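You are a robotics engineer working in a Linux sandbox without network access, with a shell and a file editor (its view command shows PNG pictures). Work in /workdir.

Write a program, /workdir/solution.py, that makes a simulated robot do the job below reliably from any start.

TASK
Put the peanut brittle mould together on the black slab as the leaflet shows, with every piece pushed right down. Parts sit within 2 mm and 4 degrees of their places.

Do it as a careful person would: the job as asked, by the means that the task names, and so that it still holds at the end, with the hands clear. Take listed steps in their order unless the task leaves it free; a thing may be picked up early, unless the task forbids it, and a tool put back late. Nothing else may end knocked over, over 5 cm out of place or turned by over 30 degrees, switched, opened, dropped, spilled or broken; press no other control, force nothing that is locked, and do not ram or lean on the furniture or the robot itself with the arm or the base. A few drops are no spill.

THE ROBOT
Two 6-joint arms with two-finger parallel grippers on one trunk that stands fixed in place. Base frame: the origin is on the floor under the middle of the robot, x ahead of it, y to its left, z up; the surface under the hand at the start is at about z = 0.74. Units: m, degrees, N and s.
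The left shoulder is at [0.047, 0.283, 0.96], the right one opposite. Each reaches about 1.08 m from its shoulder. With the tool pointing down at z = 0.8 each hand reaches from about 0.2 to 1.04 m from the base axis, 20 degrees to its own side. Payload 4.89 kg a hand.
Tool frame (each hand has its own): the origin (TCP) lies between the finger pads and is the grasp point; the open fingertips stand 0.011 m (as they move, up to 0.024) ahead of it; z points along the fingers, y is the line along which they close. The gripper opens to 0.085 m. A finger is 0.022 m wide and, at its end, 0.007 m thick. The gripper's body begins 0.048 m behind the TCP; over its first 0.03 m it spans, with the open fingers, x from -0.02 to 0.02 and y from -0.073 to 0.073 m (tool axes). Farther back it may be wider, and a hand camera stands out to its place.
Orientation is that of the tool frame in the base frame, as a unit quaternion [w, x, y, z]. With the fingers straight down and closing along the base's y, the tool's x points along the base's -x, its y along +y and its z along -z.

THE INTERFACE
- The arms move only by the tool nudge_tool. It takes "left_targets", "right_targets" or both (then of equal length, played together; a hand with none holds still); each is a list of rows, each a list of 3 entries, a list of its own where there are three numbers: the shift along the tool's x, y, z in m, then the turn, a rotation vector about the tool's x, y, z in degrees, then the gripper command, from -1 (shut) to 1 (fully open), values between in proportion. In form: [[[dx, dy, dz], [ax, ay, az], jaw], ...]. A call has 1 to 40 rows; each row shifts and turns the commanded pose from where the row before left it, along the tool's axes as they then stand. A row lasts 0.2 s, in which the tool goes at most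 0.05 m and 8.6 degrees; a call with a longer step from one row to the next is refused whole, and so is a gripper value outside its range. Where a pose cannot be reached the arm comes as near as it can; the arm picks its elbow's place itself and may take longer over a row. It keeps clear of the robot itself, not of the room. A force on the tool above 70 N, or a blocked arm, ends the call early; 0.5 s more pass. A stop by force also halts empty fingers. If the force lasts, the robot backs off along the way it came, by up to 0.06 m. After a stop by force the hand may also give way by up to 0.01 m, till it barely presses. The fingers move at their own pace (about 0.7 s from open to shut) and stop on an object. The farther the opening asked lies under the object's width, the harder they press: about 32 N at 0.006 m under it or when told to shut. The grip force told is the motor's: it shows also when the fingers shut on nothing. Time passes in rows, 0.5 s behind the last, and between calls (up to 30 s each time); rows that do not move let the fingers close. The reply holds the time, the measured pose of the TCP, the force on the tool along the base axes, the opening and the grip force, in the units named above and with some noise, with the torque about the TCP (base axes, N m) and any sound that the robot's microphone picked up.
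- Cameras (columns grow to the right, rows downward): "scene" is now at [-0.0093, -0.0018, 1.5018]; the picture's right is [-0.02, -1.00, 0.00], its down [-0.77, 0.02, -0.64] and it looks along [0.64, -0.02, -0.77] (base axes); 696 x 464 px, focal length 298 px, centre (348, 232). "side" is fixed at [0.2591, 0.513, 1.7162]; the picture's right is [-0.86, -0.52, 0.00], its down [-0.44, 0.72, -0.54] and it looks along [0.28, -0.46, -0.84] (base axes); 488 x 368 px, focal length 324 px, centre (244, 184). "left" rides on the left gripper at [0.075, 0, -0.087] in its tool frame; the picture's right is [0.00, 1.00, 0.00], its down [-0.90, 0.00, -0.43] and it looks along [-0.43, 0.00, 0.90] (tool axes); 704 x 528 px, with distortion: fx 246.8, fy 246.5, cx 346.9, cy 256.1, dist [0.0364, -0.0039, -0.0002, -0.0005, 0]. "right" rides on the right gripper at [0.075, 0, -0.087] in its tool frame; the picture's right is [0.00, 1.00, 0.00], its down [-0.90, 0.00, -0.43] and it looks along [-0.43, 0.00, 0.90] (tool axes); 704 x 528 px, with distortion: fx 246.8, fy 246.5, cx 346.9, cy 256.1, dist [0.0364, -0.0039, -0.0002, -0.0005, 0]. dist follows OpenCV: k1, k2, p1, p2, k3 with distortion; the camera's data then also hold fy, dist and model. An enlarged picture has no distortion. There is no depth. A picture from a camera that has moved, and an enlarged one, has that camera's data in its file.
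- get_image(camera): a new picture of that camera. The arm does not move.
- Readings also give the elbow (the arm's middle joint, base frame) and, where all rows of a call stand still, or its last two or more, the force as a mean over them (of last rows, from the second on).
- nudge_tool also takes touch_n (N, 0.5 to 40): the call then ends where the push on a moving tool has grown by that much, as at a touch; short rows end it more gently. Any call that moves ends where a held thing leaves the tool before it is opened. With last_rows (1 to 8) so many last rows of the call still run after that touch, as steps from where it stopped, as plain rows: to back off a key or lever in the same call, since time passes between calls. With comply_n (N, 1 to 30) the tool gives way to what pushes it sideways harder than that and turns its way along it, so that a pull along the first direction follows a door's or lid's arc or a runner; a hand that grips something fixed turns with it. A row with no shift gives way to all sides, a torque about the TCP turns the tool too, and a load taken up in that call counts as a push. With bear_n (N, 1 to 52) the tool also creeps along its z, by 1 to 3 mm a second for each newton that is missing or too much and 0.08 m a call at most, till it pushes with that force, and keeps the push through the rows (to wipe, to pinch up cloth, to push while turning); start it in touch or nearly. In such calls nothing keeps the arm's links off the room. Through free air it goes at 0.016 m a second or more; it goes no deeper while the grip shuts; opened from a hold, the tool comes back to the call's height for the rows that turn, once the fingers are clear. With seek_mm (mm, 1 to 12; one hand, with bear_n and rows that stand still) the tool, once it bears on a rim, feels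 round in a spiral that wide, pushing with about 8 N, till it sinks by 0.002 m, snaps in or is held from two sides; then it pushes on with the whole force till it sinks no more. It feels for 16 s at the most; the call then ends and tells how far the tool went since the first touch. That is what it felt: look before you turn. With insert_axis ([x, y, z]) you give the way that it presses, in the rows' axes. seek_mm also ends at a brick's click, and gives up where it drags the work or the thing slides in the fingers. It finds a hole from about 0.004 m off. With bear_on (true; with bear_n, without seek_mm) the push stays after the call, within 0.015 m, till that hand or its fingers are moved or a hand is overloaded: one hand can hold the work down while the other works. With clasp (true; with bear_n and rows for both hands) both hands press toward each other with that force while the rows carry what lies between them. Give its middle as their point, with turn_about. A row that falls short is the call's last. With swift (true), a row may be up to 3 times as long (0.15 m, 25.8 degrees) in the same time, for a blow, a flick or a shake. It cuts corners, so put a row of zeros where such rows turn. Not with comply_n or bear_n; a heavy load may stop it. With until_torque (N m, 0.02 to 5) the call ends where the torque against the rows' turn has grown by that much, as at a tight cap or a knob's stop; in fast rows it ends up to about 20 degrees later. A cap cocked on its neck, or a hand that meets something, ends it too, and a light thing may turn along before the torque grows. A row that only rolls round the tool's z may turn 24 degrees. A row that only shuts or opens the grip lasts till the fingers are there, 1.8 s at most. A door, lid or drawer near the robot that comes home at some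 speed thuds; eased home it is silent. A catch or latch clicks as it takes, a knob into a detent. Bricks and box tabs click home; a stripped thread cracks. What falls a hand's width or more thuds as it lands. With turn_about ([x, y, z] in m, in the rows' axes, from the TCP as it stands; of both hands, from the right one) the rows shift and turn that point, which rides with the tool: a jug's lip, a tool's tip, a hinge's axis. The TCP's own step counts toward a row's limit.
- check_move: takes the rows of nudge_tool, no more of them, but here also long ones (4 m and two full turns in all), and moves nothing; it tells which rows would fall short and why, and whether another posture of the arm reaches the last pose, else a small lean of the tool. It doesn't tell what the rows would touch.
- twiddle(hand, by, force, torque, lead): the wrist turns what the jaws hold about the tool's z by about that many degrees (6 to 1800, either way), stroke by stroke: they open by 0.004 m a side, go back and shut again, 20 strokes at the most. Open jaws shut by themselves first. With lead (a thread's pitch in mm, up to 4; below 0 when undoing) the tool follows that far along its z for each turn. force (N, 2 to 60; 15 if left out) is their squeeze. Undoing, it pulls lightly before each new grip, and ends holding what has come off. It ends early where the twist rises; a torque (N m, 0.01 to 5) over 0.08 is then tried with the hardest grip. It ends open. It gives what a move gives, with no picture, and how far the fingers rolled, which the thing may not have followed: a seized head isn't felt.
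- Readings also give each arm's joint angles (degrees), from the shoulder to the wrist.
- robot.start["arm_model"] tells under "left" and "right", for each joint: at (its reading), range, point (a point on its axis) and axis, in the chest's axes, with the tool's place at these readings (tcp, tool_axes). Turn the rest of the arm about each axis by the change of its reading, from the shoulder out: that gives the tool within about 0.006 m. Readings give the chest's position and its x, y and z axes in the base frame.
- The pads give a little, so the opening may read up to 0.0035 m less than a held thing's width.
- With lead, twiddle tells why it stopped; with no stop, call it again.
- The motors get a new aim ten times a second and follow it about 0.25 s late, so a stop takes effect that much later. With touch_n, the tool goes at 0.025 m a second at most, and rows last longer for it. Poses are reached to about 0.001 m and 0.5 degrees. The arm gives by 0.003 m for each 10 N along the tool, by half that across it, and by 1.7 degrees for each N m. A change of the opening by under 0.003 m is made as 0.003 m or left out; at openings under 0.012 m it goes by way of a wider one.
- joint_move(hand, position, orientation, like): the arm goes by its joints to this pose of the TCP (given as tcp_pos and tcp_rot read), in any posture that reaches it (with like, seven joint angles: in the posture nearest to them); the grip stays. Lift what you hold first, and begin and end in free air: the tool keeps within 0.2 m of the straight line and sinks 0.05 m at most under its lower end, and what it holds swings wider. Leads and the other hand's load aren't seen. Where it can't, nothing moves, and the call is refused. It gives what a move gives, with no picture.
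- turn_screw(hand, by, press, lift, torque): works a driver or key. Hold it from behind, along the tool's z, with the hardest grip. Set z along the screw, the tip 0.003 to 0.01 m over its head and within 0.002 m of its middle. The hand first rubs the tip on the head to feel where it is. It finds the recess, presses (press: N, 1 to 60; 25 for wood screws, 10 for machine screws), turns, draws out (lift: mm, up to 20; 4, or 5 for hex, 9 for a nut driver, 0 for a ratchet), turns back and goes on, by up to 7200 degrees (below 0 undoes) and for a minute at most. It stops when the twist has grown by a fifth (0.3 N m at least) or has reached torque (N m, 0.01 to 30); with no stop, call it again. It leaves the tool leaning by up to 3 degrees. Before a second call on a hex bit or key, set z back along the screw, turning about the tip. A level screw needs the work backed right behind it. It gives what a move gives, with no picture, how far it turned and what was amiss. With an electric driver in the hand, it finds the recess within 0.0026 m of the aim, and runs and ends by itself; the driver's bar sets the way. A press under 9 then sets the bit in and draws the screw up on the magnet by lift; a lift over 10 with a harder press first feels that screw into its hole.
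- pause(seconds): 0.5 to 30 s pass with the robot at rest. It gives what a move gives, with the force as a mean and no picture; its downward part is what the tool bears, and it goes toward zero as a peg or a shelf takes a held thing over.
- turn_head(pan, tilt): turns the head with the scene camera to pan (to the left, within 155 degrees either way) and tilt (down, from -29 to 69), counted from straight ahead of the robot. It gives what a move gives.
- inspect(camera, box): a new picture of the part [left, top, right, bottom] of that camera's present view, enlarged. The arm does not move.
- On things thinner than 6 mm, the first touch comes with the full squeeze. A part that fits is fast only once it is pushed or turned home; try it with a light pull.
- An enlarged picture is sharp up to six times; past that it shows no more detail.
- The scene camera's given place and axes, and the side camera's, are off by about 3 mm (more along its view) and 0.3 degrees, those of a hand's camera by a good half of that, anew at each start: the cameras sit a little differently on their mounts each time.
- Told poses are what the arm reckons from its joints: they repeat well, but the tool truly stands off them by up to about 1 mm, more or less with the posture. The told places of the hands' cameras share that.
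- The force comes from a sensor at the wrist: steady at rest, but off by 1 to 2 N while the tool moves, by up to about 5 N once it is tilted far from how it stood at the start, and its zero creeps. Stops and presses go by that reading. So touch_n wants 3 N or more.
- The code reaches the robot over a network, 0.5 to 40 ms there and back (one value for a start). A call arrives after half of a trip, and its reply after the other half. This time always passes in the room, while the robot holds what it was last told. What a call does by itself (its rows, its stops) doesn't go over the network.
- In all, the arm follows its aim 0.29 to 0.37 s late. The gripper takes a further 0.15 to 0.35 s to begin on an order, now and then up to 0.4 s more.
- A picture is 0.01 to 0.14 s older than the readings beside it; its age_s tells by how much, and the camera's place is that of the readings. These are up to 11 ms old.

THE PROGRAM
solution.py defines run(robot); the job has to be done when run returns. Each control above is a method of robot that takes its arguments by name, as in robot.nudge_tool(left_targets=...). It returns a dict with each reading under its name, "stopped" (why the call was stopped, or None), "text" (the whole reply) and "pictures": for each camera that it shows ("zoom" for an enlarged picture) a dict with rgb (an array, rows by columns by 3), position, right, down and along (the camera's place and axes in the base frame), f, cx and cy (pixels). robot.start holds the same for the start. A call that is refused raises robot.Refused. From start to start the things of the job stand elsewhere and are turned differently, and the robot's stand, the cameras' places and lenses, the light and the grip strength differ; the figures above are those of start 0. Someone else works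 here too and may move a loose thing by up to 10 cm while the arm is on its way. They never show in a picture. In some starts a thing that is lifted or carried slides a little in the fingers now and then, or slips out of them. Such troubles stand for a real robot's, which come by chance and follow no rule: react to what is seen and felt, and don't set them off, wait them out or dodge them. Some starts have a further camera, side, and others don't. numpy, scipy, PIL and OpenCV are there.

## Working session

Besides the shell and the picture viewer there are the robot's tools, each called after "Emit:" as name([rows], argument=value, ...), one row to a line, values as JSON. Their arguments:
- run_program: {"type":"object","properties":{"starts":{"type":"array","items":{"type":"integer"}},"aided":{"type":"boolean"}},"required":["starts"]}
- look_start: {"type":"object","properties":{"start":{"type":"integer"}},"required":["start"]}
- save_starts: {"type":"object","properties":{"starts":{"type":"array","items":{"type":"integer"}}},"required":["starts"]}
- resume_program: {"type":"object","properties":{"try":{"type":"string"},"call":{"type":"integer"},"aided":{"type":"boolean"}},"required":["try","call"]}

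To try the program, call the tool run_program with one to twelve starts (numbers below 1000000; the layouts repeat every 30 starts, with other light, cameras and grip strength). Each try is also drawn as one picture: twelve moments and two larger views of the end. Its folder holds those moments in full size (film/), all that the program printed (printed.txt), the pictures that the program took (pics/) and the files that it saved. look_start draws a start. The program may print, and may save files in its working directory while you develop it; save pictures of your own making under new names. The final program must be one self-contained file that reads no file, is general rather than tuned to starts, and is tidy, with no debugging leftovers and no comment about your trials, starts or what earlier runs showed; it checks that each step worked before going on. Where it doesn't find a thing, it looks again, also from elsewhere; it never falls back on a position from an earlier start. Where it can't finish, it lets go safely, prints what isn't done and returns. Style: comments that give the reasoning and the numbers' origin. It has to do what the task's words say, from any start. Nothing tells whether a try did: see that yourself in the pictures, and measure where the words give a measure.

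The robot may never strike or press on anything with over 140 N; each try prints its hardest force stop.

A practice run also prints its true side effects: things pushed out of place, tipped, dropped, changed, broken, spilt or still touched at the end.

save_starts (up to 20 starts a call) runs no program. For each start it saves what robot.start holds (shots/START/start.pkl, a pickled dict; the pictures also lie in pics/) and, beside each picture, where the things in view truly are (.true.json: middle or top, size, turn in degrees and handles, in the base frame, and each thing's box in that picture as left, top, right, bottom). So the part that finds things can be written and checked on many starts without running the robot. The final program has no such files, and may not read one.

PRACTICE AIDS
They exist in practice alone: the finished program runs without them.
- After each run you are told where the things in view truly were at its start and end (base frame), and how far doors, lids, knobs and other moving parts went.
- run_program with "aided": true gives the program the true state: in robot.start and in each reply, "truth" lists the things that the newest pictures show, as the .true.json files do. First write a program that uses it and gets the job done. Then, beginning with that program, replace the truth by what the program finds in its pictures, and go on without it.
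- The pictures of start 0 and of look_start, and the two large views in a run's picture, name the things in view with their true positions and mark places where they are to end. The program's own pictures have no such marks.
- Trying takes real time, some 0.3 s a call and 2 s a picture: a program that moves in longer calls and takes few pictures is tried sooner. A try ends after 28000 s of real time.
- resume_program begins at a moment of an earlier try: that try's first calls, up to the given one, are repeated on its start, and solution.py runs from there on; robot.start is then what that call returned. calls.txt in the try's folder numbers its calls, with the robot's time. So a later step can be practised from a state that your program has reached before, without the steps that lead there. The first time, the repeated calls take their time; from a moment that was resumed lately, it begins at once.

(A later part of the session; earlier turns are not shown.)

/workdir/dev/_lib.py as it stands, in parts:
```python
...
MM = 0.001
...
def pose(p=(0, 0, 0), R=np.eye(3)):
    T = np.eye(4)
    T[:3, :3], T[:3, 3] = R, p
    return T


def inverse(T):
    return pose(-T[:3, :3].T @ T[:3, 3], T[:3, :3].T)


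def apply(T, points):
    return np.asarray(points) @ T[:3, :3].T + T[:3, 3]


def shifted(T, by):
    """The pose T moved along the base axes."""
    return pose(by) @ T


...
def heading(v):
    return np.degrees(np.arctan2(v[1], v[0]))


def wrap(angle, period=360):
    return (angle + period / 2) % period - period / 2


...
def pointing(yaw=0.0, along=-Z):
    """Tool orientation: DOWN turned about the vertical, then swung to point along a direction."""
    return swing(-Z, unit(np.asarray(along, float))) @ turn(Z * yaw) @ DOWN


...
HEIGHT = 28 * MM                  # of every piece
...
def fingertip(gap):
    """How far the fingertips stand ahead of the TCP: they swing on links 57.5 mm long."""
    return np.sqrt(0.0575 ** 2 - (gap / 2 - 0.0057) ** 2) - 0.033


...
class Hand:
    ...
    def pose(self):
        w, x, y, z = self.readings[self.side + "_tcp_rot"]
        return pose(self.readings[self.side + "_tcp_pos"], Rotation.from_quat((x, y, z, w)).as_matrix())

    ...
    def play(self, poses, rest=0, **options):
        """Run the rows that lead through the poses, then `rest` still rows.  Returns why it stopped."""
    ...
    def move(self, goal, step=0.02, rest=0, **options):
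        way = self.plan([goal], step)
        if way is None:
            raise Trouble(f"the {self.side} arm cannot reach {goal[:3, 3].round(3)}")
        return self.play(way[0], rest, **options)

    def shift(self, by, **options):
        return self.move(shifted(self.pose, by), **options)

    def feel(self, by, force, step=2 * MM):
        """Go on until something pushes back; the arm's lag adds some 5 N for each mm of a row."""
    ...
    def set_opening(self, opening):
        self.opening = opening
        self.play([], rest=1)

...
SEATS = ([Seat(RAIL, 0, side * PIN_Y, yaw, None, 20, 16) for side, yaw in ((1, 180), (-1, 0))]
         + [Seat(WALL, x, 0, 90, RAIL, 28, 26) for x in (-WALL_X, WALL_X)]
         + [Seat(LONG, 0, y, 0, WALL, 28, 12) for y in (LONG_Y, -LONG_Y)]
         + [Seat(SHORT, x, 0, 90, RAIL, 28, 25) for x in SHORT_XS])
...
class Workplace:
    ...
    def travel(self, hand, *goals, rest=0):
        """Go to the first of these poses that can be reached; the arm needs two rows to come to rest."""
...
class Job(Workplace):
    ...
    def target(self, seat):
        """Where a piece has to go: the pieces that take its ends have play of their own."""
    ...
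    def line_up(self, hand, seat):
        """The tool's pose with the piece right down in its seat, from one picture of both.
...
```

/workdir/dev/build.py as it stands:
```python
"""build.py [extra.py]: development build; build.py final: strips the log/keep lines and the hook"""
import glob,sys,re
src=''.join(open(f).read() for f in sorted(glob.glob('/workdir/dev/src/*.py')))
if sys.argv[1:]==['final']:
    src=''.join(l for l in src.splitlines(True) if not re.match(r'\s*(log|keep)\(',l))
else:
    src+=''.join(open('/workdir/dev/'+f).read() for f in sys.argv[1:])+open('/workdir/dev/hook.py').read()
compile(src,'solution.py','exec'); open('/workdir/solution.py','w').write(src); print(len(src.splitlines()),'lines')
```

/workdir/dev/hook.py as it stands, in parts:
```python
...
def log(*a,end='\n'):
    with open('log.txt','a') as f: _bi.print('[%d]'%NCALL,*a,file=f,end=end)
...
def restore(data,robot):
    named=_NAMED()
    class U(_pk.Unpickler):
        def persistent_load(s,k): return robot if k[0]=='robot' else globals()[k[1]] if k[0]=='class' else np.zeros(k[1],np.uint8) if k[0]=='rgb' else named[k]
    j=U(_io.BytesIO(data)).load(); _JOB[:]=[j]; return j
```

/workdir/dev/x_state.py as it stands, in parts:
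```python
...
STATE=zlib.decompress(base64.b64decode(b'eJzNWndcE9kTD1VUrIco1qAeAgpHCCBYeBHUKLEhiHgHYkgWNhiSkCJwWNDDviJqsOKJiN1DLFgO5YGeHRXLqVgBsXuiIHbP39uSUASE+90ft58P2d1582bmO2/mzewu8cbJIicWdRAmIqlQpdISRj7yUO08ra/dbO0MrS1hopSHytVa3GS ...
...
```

Emit:
resume_program(try="016_start0", call=98, aided=true)

```text
start 0: the program ran to its end; ended at 267 s after 77 calls; force stops 0; side effects: none; picture: runs/021_start0/film.png
truly, at the start (base frame, m): stone slab middle [0.603, 0.045, 0.759], turned -88.0 degrees; grooved rail middle [0.663, 0.458, 0.76], turned -18.0 degrees; grooved rail middle [0.651, 0.349, 0.764], turned 179.0 degrees; long divider middle [0.649, 0.301, 0.764], turned -1.0 degrees; long divider middle [0.648, 0.257, 0.764], turned -1.0 degrees; end wall middle [0.637, -0.372, 0.764], turned -8.0 degrees; end wall middle [0.588, -0.479, 0.759], turned 44.0 degrees; short divider middle [0.664, -0.177, 0.764], turned -8.0 degrees; short divider middle [0.659, -0.216, 0.764], turned -8.0 degrees; short divider middle [0.653, -0.255, 0.764], turned -8.0 degrees; short divider middle [0.648, -0.293, 0.764], turned -8.0 degrees; short divider middle [0.642, -0.332, 0.764], turned -8.0 degrees; divider board middle [0.647, -0.296, 0.75], turned -98.0 degrees; rail board middle [0.65, 0.331, 0.75], turned -91.0 degrees; leaflet middle [0.918, 0.047, 0.873], turned -89.0 degrees
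truly, at the end (base frame, m): stone slab middle [0.604, 0.045, 0.759], turned -88.0 degrees; grooved rail middle [0.531, 0.042, 0.772], turned 92.0 degrees; grooved rail middle [0.676, 0.048, 0.772], turned -88.0 degrees; long divider middle [0.649, 0.301, 0.764], turned -1.0 degrees; long divider middle [0.648, 0.257, 0.764], turned -1.0 degrees; end wall middle [0.599, 0.153, 0.772], turned 2.0 degrees; end wall middle [0.588, -0.479, 0.759], turned 44.0 degrees; short divider middle [0.664, -0.177, 0.764], turned -8.0 degrees; short divider middle [0.659, -0.216, 0.764], turned -8.0 degrees; short divider middle [0.653, -0.254, 0.764], turned -8.0 degrees; short divider middle [0.648, -0.293, 0.764], turned -8.0 degrees; short divider middle [0.642, -0.332, 0.764], turned -8.0 degrees; rail board middle [0.65, 0.331, 0.75], turned -91.0 degrees; leaflet middle [0.918, 0.047, 0.873], turned -89.0 degrees
```

```bash
cd /workdir/dev; cat ../runs/021_start0/log.txt | sed 's/groo//g' | cut -c1-300
```

```text
[2]    line up: arm [-0.81 -0.55  0.01] [-0.04  0.05  0.07] met 0.69
[2]       in hand [-0.06 -0.13  0.59] [0.   0.1  0.01] [0.79 0.56]
[6] [  0.1   0.  -28.6] [ 0.11  0.02 -0.29] [0.04 0.05 0.01]  [0.531, 0.042, 0.772] t0 [0.758, 0.786] |  [0.676, 0.048, 0.772] t0 [0.758, 0.786] | end  [0.599, 0.153, 0.801] t1 [0.786, 0.815] |
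[8] [ -0.    0.1 -26.6] [ 0.07  0.09 -0.05] [-0.01 -0.05  0.  ]  [0.531, 0.042, 0.772] t0 [0.758, 0.786] |  [0.676, 0.048, 0.772] t0 [0.758, 0.786] | end  [0.6, 0.153, 0.798] t1 [0.784, 0.813] |
[10] [  0.1   0.  -25. ] [-0.4   0.17  1.69] [-0.03 -0.07  0.01]  [0.531, 0.042, 0.772] t0 [0.758, 0.786] |  [0.676, 0.048, 0.772] t0 [0.758, 0.786] | end  [0.6, 0.153, 0.797] t0 [0.783, 0.811] |
[12] [  0.2   0.  -24.8] [-1.45 -0.58  5.92] [-0.07 -0.07  0.  ]  [0.531, 0.042, 0.772] t0 [0.758, 0.786] |  [0.676, 0.048, 0.772] t0 [0.758, 0.786] | end  [0.599, 0.153, 0.797] t0 [0.783, 0.811] |
[14] [  0.4   0.1 -21.5] [-1.01 -0.47  3.59] [ 0.03 -0.02 -0.01]  [0.531, 0.042, 0.772] t0 [0.758, 0.786] |  [0.676, 0.048, 0.772] t1 [0.758, 0.786] | end  [0.599, 0.153, 0.794] t0 [0.78, 0.808] |
[16] [  0.4   0.3 -20.8] [-2.15 -1.02  5.6 ] [ 0.   -0.14 -0.03]  [0.531, 0.042, 0.772] t0 [0.758, 0.786] |  [0.676, 0.048, 0.772] t1 [0.758, 0.787] | end  [0.599, 0.153, 0.793] t1 [0.778, 0.808] |
[18] [  0.8   0.1 -19.2] [-3.07 -1.2   6.11] [-0.05 -0.1  -0.02]  [0.531, 0.042, 0.772] t0 [0.758, 0.786] |  [0.676, 0.048, 0.772] t3 [0.758, 0.787] | end  [0.599, 0.153, 0.792] t2 [0.775, 0.808] |
[20] [ -0.    0.2 -16.3] [-0.72  0.04  4.64] [-0.04  0.25 -0.02]  [0.531, 0.042, 0.772] t2 [0.758, 0.787] |  [0.677, 0.048, 0.772] t0 [0.758, 0.786] | end  [0.599, 0.153, 0.789] t1 [0.774, 0.804] |
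[22] [ -0.1   0.  -14.6] [ 0.43 -0.76  6.04] [ 0.01  0.24 -0.01]  [0.531, 0.042, 0.773] t3 [0.758, 0.787] |  [0.677, 0.048, 0.772] t0 [0.758, 0.786] | end  [0.6, 0.153, 0.787] t0 [0.773, 0.802] |
[24] [ -0.4   0.1 -13.7] [-0.53 -0.9   7.32] [-0.04  0.24  0.04]  [0.531, 0.042, 0.773] t3 [0.758, 0.787] |  [0.677, 0.048, 0.772] t0 [0.758, 0.786] | end  [0.6, 0.153, 0.787] t1 [0.772, 0.802] |
[26] [  0.8  -0.1 -10.8] [-0.32 -0.36  4.95] [ 0.03 -0.14  0.01]  [0.53, 0.042, 0.772] t0 [0.758, 0.786] |  [0.676, 0.048, 0.772] t2 [0.758, 0.787] | end  [0.599, 0.153, 0.784] t2 [0.768, 0.8] |
[28] [ 0.8  0.1 -9.6] [-2.02 -1.14  7.  ] [ 0.05 -0.17  0.02]  [0.53, 0.042, 0.772] t0 [0.758, 0.786] |  [0.676, 0.048, 0.773] t3 [0.758, 0.787] | end  [0.598, 0.153, 0.783] t3 [0.766, 0.8] |
[30] [ 0.8 -0.3 -9.1] [-4.92 -2.17 10.38] [ 0.01 -0.1   0.  ]  [0.53, 0.042, 0.772] t0 [0.758, 0.786] |  [0.676, 0.048, 0.773] t4 [0.758, 0.787] | end  [0.598, 0.153, 0.782] t3 [0.765, 0.8] |
[32] [-0.3  0.  -4.4] [ 0.56 -0.67  5.56] [-0.12  0.27  0.01]  [0.531, 0.042, 0.773] t3 [0.758, 0.787] |  [0.677, 0.048, 0.772] t0 [0.758, 0.786] | end  [0.6, 0.153, 0.778] t1 [0.764, 0.793] |
[34] [-0.3 -0.2 -3.9] [ 2.21 -0.88  7.22] [-0.02  0.26  0.02]  [0.531, 0.042, 0.773] t4 [0.758, 0.787] |  [0.677, 0.048, 0.772] t0 [0.758, 0.786] | end  [0.6, 0.153, 0.778] t1 [0.763, 0.793] |
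[36] bottom  [0.531, 0.042, 0.772] t2 [0.758, 0.787] |  [0.677, 0.048, 0.772] t0 [0.758, 0.786] | end  [0.599, 0.153, 0.772] t0 [0.758, 0.786] |
[38] released  [0.53, 0.042, 0.772] t2 [0.758, 0.787] |  [0.677, 0.048, 0.772] t0 [0.758, 0.786] | end  [0.599, 0.153, 0.772] t0 [0.758, 0.786] |
[41] touch 0.32
[44] [-0.2 -0.   0.1] [-1.38 -1.33  6.86] [0.03 0.25 0.02]  [0.531, 0.042, 0.772] t2 [0.758, 0.787] |  [0.677, 0.048, 0.772] t0 [0.758, 0.786] | end  [0.599, 0.153, 0.772] t0 [0.758, 0.786] |
[47] [-0.1 -0.   0. ] [-1.38 -2.29 12.49] [-0.02  0.41  0.05]  [0.531, 0.042, 0.772] t2 [0.758, 0.787] |  [0.677, 0.048, 0.772] t0 [0.758, 0.786] | end  [0.599, 0.153, 0.772] t0 [0.758, 0.786] |
[50] [ 0.   0.1 -0.1] [-3.11 -3.87 18.86] [-0.03  0.44  0.02]  [0.531, 0.042, 0.772] t2 [0.758, 0.787] |  [0.677, 0.048, 0.772] t0 [0.758, 0.786] | end  [0.6, 0.153, 0.772] t0 [0.758, 0.786] |
[53] [ 0.2  0.2 -0.1] [-3.97 -5.17 24.96] [-0.05  0.56  0.04]  [0.531, 0.042, 0.772] t2 [0.758, 0.787] |  [0.677, 0.048, 0.772] t0 [0.758, 0.786] | end  [0.6, 0.153, 0.772] t0 [0.758, 0.786] |
[56] [ 0.3  0.3 -0.2] [-5.29 -6.44 31.  ] [-0.08  0.6   0.03]  [0.531, 0.042, 0.772] t2 [0.758, 0.787] |  [0.677, 0.048, 0.772] t0 [0.758, 0.786] | end  [0.6, 0.153, 0.772] t0 [0.758, 0.786] |
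[58] released  [0.531, 0.042, 0.772] t2 [0.758, 0.787] |  [0.677, 0.048, 0.772] t0 [0.758, 0.786] | end  [0.6, 0.153, 0.772] t0 [0.758, 0.786] |
[60] touch -0.06
[63] [ 1.   0.1 -0.5] [ 0.62 -0.27  5.96] [-0.05  0.29  0.03]  [0.531, 0.042, 0.772] t2 [0.758, 0.787] |  [0.677, 0.048, 0.772] t0 [0.758, 0.786] | end  [0.6, 0.153, 0.772] t0 [0.758, 0.786] |
[66] [ 0.7  0.  -0.9] [ 0.92 -1.24 11.74] [-0.04  0.35  0.07]  [0.531, 0.042, 0.772] t2 [0.758, 0.787] |  [0.677, 0.048, 0.772] t0 [0.758, 0.786] | end  [0.6, 0.153, 0.772] t0 [0.758, 0.786] |
[69] [ 1.   0.1 -1.1] [-0.04 -1.37 16.21] [-0.06  0.56  0.07]  [0.531, 0.042, 0.772] t2 [0.758, 0.787] |  [0.677, 0.048, 0.772] t0 [0.758, 0.786] | end  [0.6, 0.153, 0.772] t0 [0.758, 0.786] |
[72] [ 0.9  0.1 -1.2] [ 0.19 -2.48 21.86] [-0.06  0.69  0.08]  [0.531, 0.042, 0.772] t2 [0.758, 0.787] |  [0.677, 0.048, 0.772] t0 [0.758, 0.786] | end  [0.6, 0.153, 0.772] t0 [0.758, 0.786] |
[75] [ 1.6  0.3 -1.4] [-1.45 -3.04 27.54] [-0.08  0.92  0.13]  [0.531, 0.042, 0.772] t2 [0.758, 0.787] |  [0.677, 0.048, 0.772] t0 [0.758, 0.786] | end  [0.6, 0.153, 0.772] t0 [0.758, 0.786] |
[77] released  [0.531, 0.042, 0.772] t2 [0.758, 0.787] |  [0.676, 0.048, 0.772] t0 [0.758, 0.786] | end  [0.599, 0.153, 0.772] t0 [0.758, 0.786] |
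[77] real 146 cpu 1 sim 266.8
```

```bash
cd /workdir/dev; cat > x_probe.py <<'E'

def run(robot):
    job=restore(STATE,robot); job.readings.update(robot.start); h=job.right; seat=SEATS[2]
    def truth(tag):
        r=robot.get_image(camera='scene')
        log(tag,*['%s %s t%s %s |'%(t['name'][:4],t['centre'],t['tilt'],t['foot_top_z']) for t in r['truth'] if t['name'] in('grooved rail','end wall') and abs(t['centre'][1]-0.05)<0.2])
    def rest(p=[]):
        h.play(p,rest=3); return np.array(h.readings['right_mean force']),np.array(h.readings['right_torque'])
    piece=h.held; down=job.line_up(h,seat)
    for _ in range(2): h.move(shifted(down,Z*0.030),step=4*MM,rest=1)
    h.feel(-0.013*Z,13,MM); truth('in %s'%((inverse(down)@h.pose)[:3,3]/MM).round(1))
    h.held=None; job.seated[seat]=piece; piece.T=job.target(seat); h.set_opening(0.024); truth('released'); h.shift(0.04*Z)
    place=job.slab.T@seat.T
    tip=apply(place,(0,0,HEIGHT/2+fingertip(0)))
    h.opening=0; job.travel(h,pose(tip+0.035*Z,pointing(wrap(heading(place[:3,0]),180))),rest=2); h.feel(-0.03*Z,3,MM); truth('touch %s'%((h.pose[:3,3]-tip)/MM).round(1))
    for k in range(14):
        f=rest([shifted(h.pose,-2*MM*Z)]); truth('%s %s %s'%(((h.pose[:3,3]-tip)/MM).round(1),*f))
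        if f[0][2]>16: break
    h.shift(0.04*Z); truth('released')
E
python3 build.py x_state.py x_probe.py
```

```text
1705 lines
```

Emit:
resume_program(try="016_start0", call=98, aided=true)

```text
start 0: the program ran to its end; ended at 232 s after 34 calls; force stops 1, the hardest at 70 N; side effects: none; picture: runs/022_start0/film.png
truly, at the start (base frame, m): stone slab middle [0.603, 0.045, 0.759], turned -88.0 degrees; grooved rail middle [0.663, 0.458, 0.76], turned -18.0 degrees; grooved rail middle [0.651, 0.349, 0.764], turned 179.0 degrees; long divider middle [0.649, 0.301, 0.764], turned -1.0 degrees; long divider middle [0.648, 0.257, 0.764], turned -1.0 degrees; end wall middle [0.637, -0.372, 0.764], turned -8.0 degrees; end wall middle [0.588, -0.479, 0.759], turned 44.0 degrees; short divider middle [0.664, -0.177, 0.764], turned -8.0 degrees; short divider middle [0.659, -0.216, 0.764], turned -8.0 degrees; short divider middle [0.653, -0.255, 0.764], turned -8.0 degrees; short divider middle [0.648, -0.293, 0.764], turned -8.0 degrees; short divider middle [0.642, -0.332, 0.764], turned -8.0 degrees; divider board middle [0.647, -0.296, 0.75], turned -98.0 degrees; rail board middle [0.65, 0.331, 0.75], turned -91.0 degrees; leaflet middle [0.918, 0.047, 0.873], turned -89.0 degrees
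truly, at the end (base frame, m): stone slab middle [0.603, 0.045, 0.759], turned -88.0 degrees; grooved rail middle [0.53, 0.042, 0.772], turned 92.0 degrees; grooved rail middle [0.677, 0.048, 0.772], turned -88.0 degrees; long divider middle [0.649, 0.301, 0.764], turned -1.0 degrees; long divider middle [0.648, 0.257, 0.764], turned -1.0 degrees; end wall middle [0.599, 0.152, 0.772], turned 2.0 degrees; end wall middle [0.588, -0.479, 0.759], turned 44.0 degrees; short divider middle [0.664, -0.177, 0.764], turned -8.0 degrees; short divider middle [0.659, -0.216, 0.764], turned -8.0 degrees; short divider middle [0.653, -0.254, 0.764], turned -8.0 degrees; short divider middle [0.648, -0.293, 0.764], turned -8.0 degrees; short divider middle [0.642, -0.332, 0.764], turned -8.0 degrees; rail board middle [0.65, 0.331, 0.75], turned -91.0 degrees; leaflet middle [0.918, 0.047, 0.873], turned -89.0 degrees
```

```bash
cd /workdir/dev; cat ../runs/022_start0/log.txt | sed 's/groo//g' | cut -c1-300
```

```text
[2]    line up: arm [-0.8  -0.55 -0.01] [-0.04  0.05  0.07] met 0.69
[2]       in hand [-0.05 -0.13  0.58] [0.   0.11 0.01] [0.79 0.56]
[6] in [  0.3  -0.1 -19. ]  [0.531, 0.042, 0.772] t0 [0.758, 0.786] |  [0.676, 0.048, 0.772] t1 [0.758, 0.786] | end  [0.599, 0.153, 0.791] t0 [0.777, 0.806] |
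[8] released  [0.531, 0.042, 0.772] t0 [0.758, 0.786] |  [0.676, 0.048, 0.772] t2 [0.758, 0.787] | end  [0.599, 0.153, 0.79] t1 [0.775, 0.805] |
[12] touch [-0.4 -0.5 16.6]  [0.53, 0.042, 0.772] t0 [0.758, 0.786] |  [0.676, 0.048, 0.773] t4 [0.758, 0.787] | end  [0.598, 0.153, 0.788] t3 [0.771, 0.805] |
[14] [-0.5 -0.4 16.4] [-0.78 -0.4   4.2 ] [-0.01  0.04  0.  ]  [0.53, 0.042, 0.772] t0 [0.758, 0.786] |  [0.676, 0.048, 0.773] t4 [0.758, 0.787] | end  [0.598, 0.153, 0.788] t3 [0.771, 0.805] |
[16] [-0.5 -0.3 16.3] [-1.47 -0.96  6.55] [-0.02 -0.02  0.  ]  [0.53, 0.042, 0.772] t0 [0.758, 0.786] |  [0.676, 0.048, 0.773] t4 [0.758, 0.787] | end  [0.598, 0.153, 0.788] t3 [0.77, 0.805] |
[18] [-0.5 -0.5 11.7] [-0.16  0.03  1.62] [-0.01  0.02  0.01]  [0.531, 0.042, 0.773] t4 [0.758, 0.787] |  [0.677, 0.048, 0.772] t0 [0.758, 0.786] | end  [0.6, 0.153, 0.784] t1 [0.768, 0.799] |
[20] [-0.3 -0.5 11.4] [-0.34 -0.36  4.3 ] [-0.07  0.04  0.01]  [0.531, 0.042, 0.773] t4 [0.758, 0.787] |  [0.677, 0.048, 0.772] t0 [0.758, 0.786] | end  [0.6, 0.153, 0.783] t1 [0.768, 0.799] |
[22] [-0.1 -0.4 11. ] [-0.72 -0.93  7.9 ] [-0.08  0.1   0.  ]  [0.531, 0.042, 0.773] t4 [0.758, 0.788] |  [0.677, 0.048, 0.772] t0 [0.758, 0.786] | end  [0.6, 0.153, 0.783] t2 [0.767, 0.799] |
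[24] [ 0.1 -0.3  4.6] [0.14 0.15 0.24] [0.01 0.03 0.01]  [0.531, 0.042, 0.773] t4 [0.758, 0.787] |  [0.677, 0.048, 0.772] t0 [0.758, 0.786] | end  [0.6, 0.153, 0.774] t2 [0.758, 0.79] |
[26] [ 0.1 -0.4  2.8] [-0.18  0.29  0.02] [ 0.   -0.04  0.01]  [0.531, 0.042, 0.773] t4 [0.758, 0.787] |  [0.677, 0.048, 0.772] t0 [0.758, 0.786] | end  [0.6, 0.153, 0.774] t2 [0.758, 0.79] |
[28] [ 0.  -0.4  2.1] [-0.08  0.03  2.67] [-0.03 -0.01  0.01]  [0.531, 0.042, 0.773] t4 [0.758, 0.787] |  [0.677, 0.048, 0.772] t0 [0.758, 0.786] | end  [0.6, 0.153, 0.774] t2 [0.758, 0.79] |
[30] [ 0.  -0.4  2.1] [-0.92 -0.69  6.39] [-0.09  0.08  0.02]  [0.531, 0.042, 0.773] t4 [0.758, 0.787] |  [0.677, 0.048, 0.772] t0 [0.758, 0.786] | end  [0.6, 0.153, 0.774] t2 [0.758, 0.79] |
[31]       STOP t 230.3 stopped in row 3 (right hand): the force on the tool passed its limit at 70 N (the readings are from after the
[32] [ 0.  -0.5  0.1] [-2.97 -2.77 16.25] [ 0.05 -0.05  0.  ]  [0.53, 0.042, 0.772] t0 [0.758, 0.786] |  [0.677, 0.048, 0.772] t0 [0.758, 0.786] | end  [0.599, 0.152, 0.772] t0 [0.758, 0.786] |
[34] released  [0.53, 0.042, 0.772] t0 [0.758, 0.786] |  [0.677, 0.048, 0.772] t0 [0.758, 0.786] | end  [0.599, 0.152, 0.772] t0 [0.758, 0.786] |
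[34] real 61 cpu 1 sim 232.1
```

```bash
cd /workdir; ls dev dev/src; wc -l dev/src/*.py
```

```text
dev:
_lib.py
build.py
dbg.py
embed.py
hook.py
lib0.py
mont.py
src
t1.py
t10.py
t11.py
t12.py
t13.py
t14.py
t2.py
t3.py
t4.py
t5.py
t6.py
t7.py
t8.py
t9.py
util.py
x_base.py
x_cam.py
x_fine.py
x_go.py
x_look.py
x_probe.py
x_state.py
x_survey.py

dev/src:
a_base.py
b_shapes.py
c_vision.py
d_find.py
e_arm.py
e_grasp.py
f_job.py
g_job.py
   92 dev/src/a_base.py
  188 dev/src/b_shapes.py
  255 dev/src/c_vision.py
  189 dev/src/d_find.py
  189 dev/src/e_arm.py
   76 dev/src/e_grasp.py
  232 dev/src/f_job.py
  399 dev/src/g_job.py
 1620 total
```

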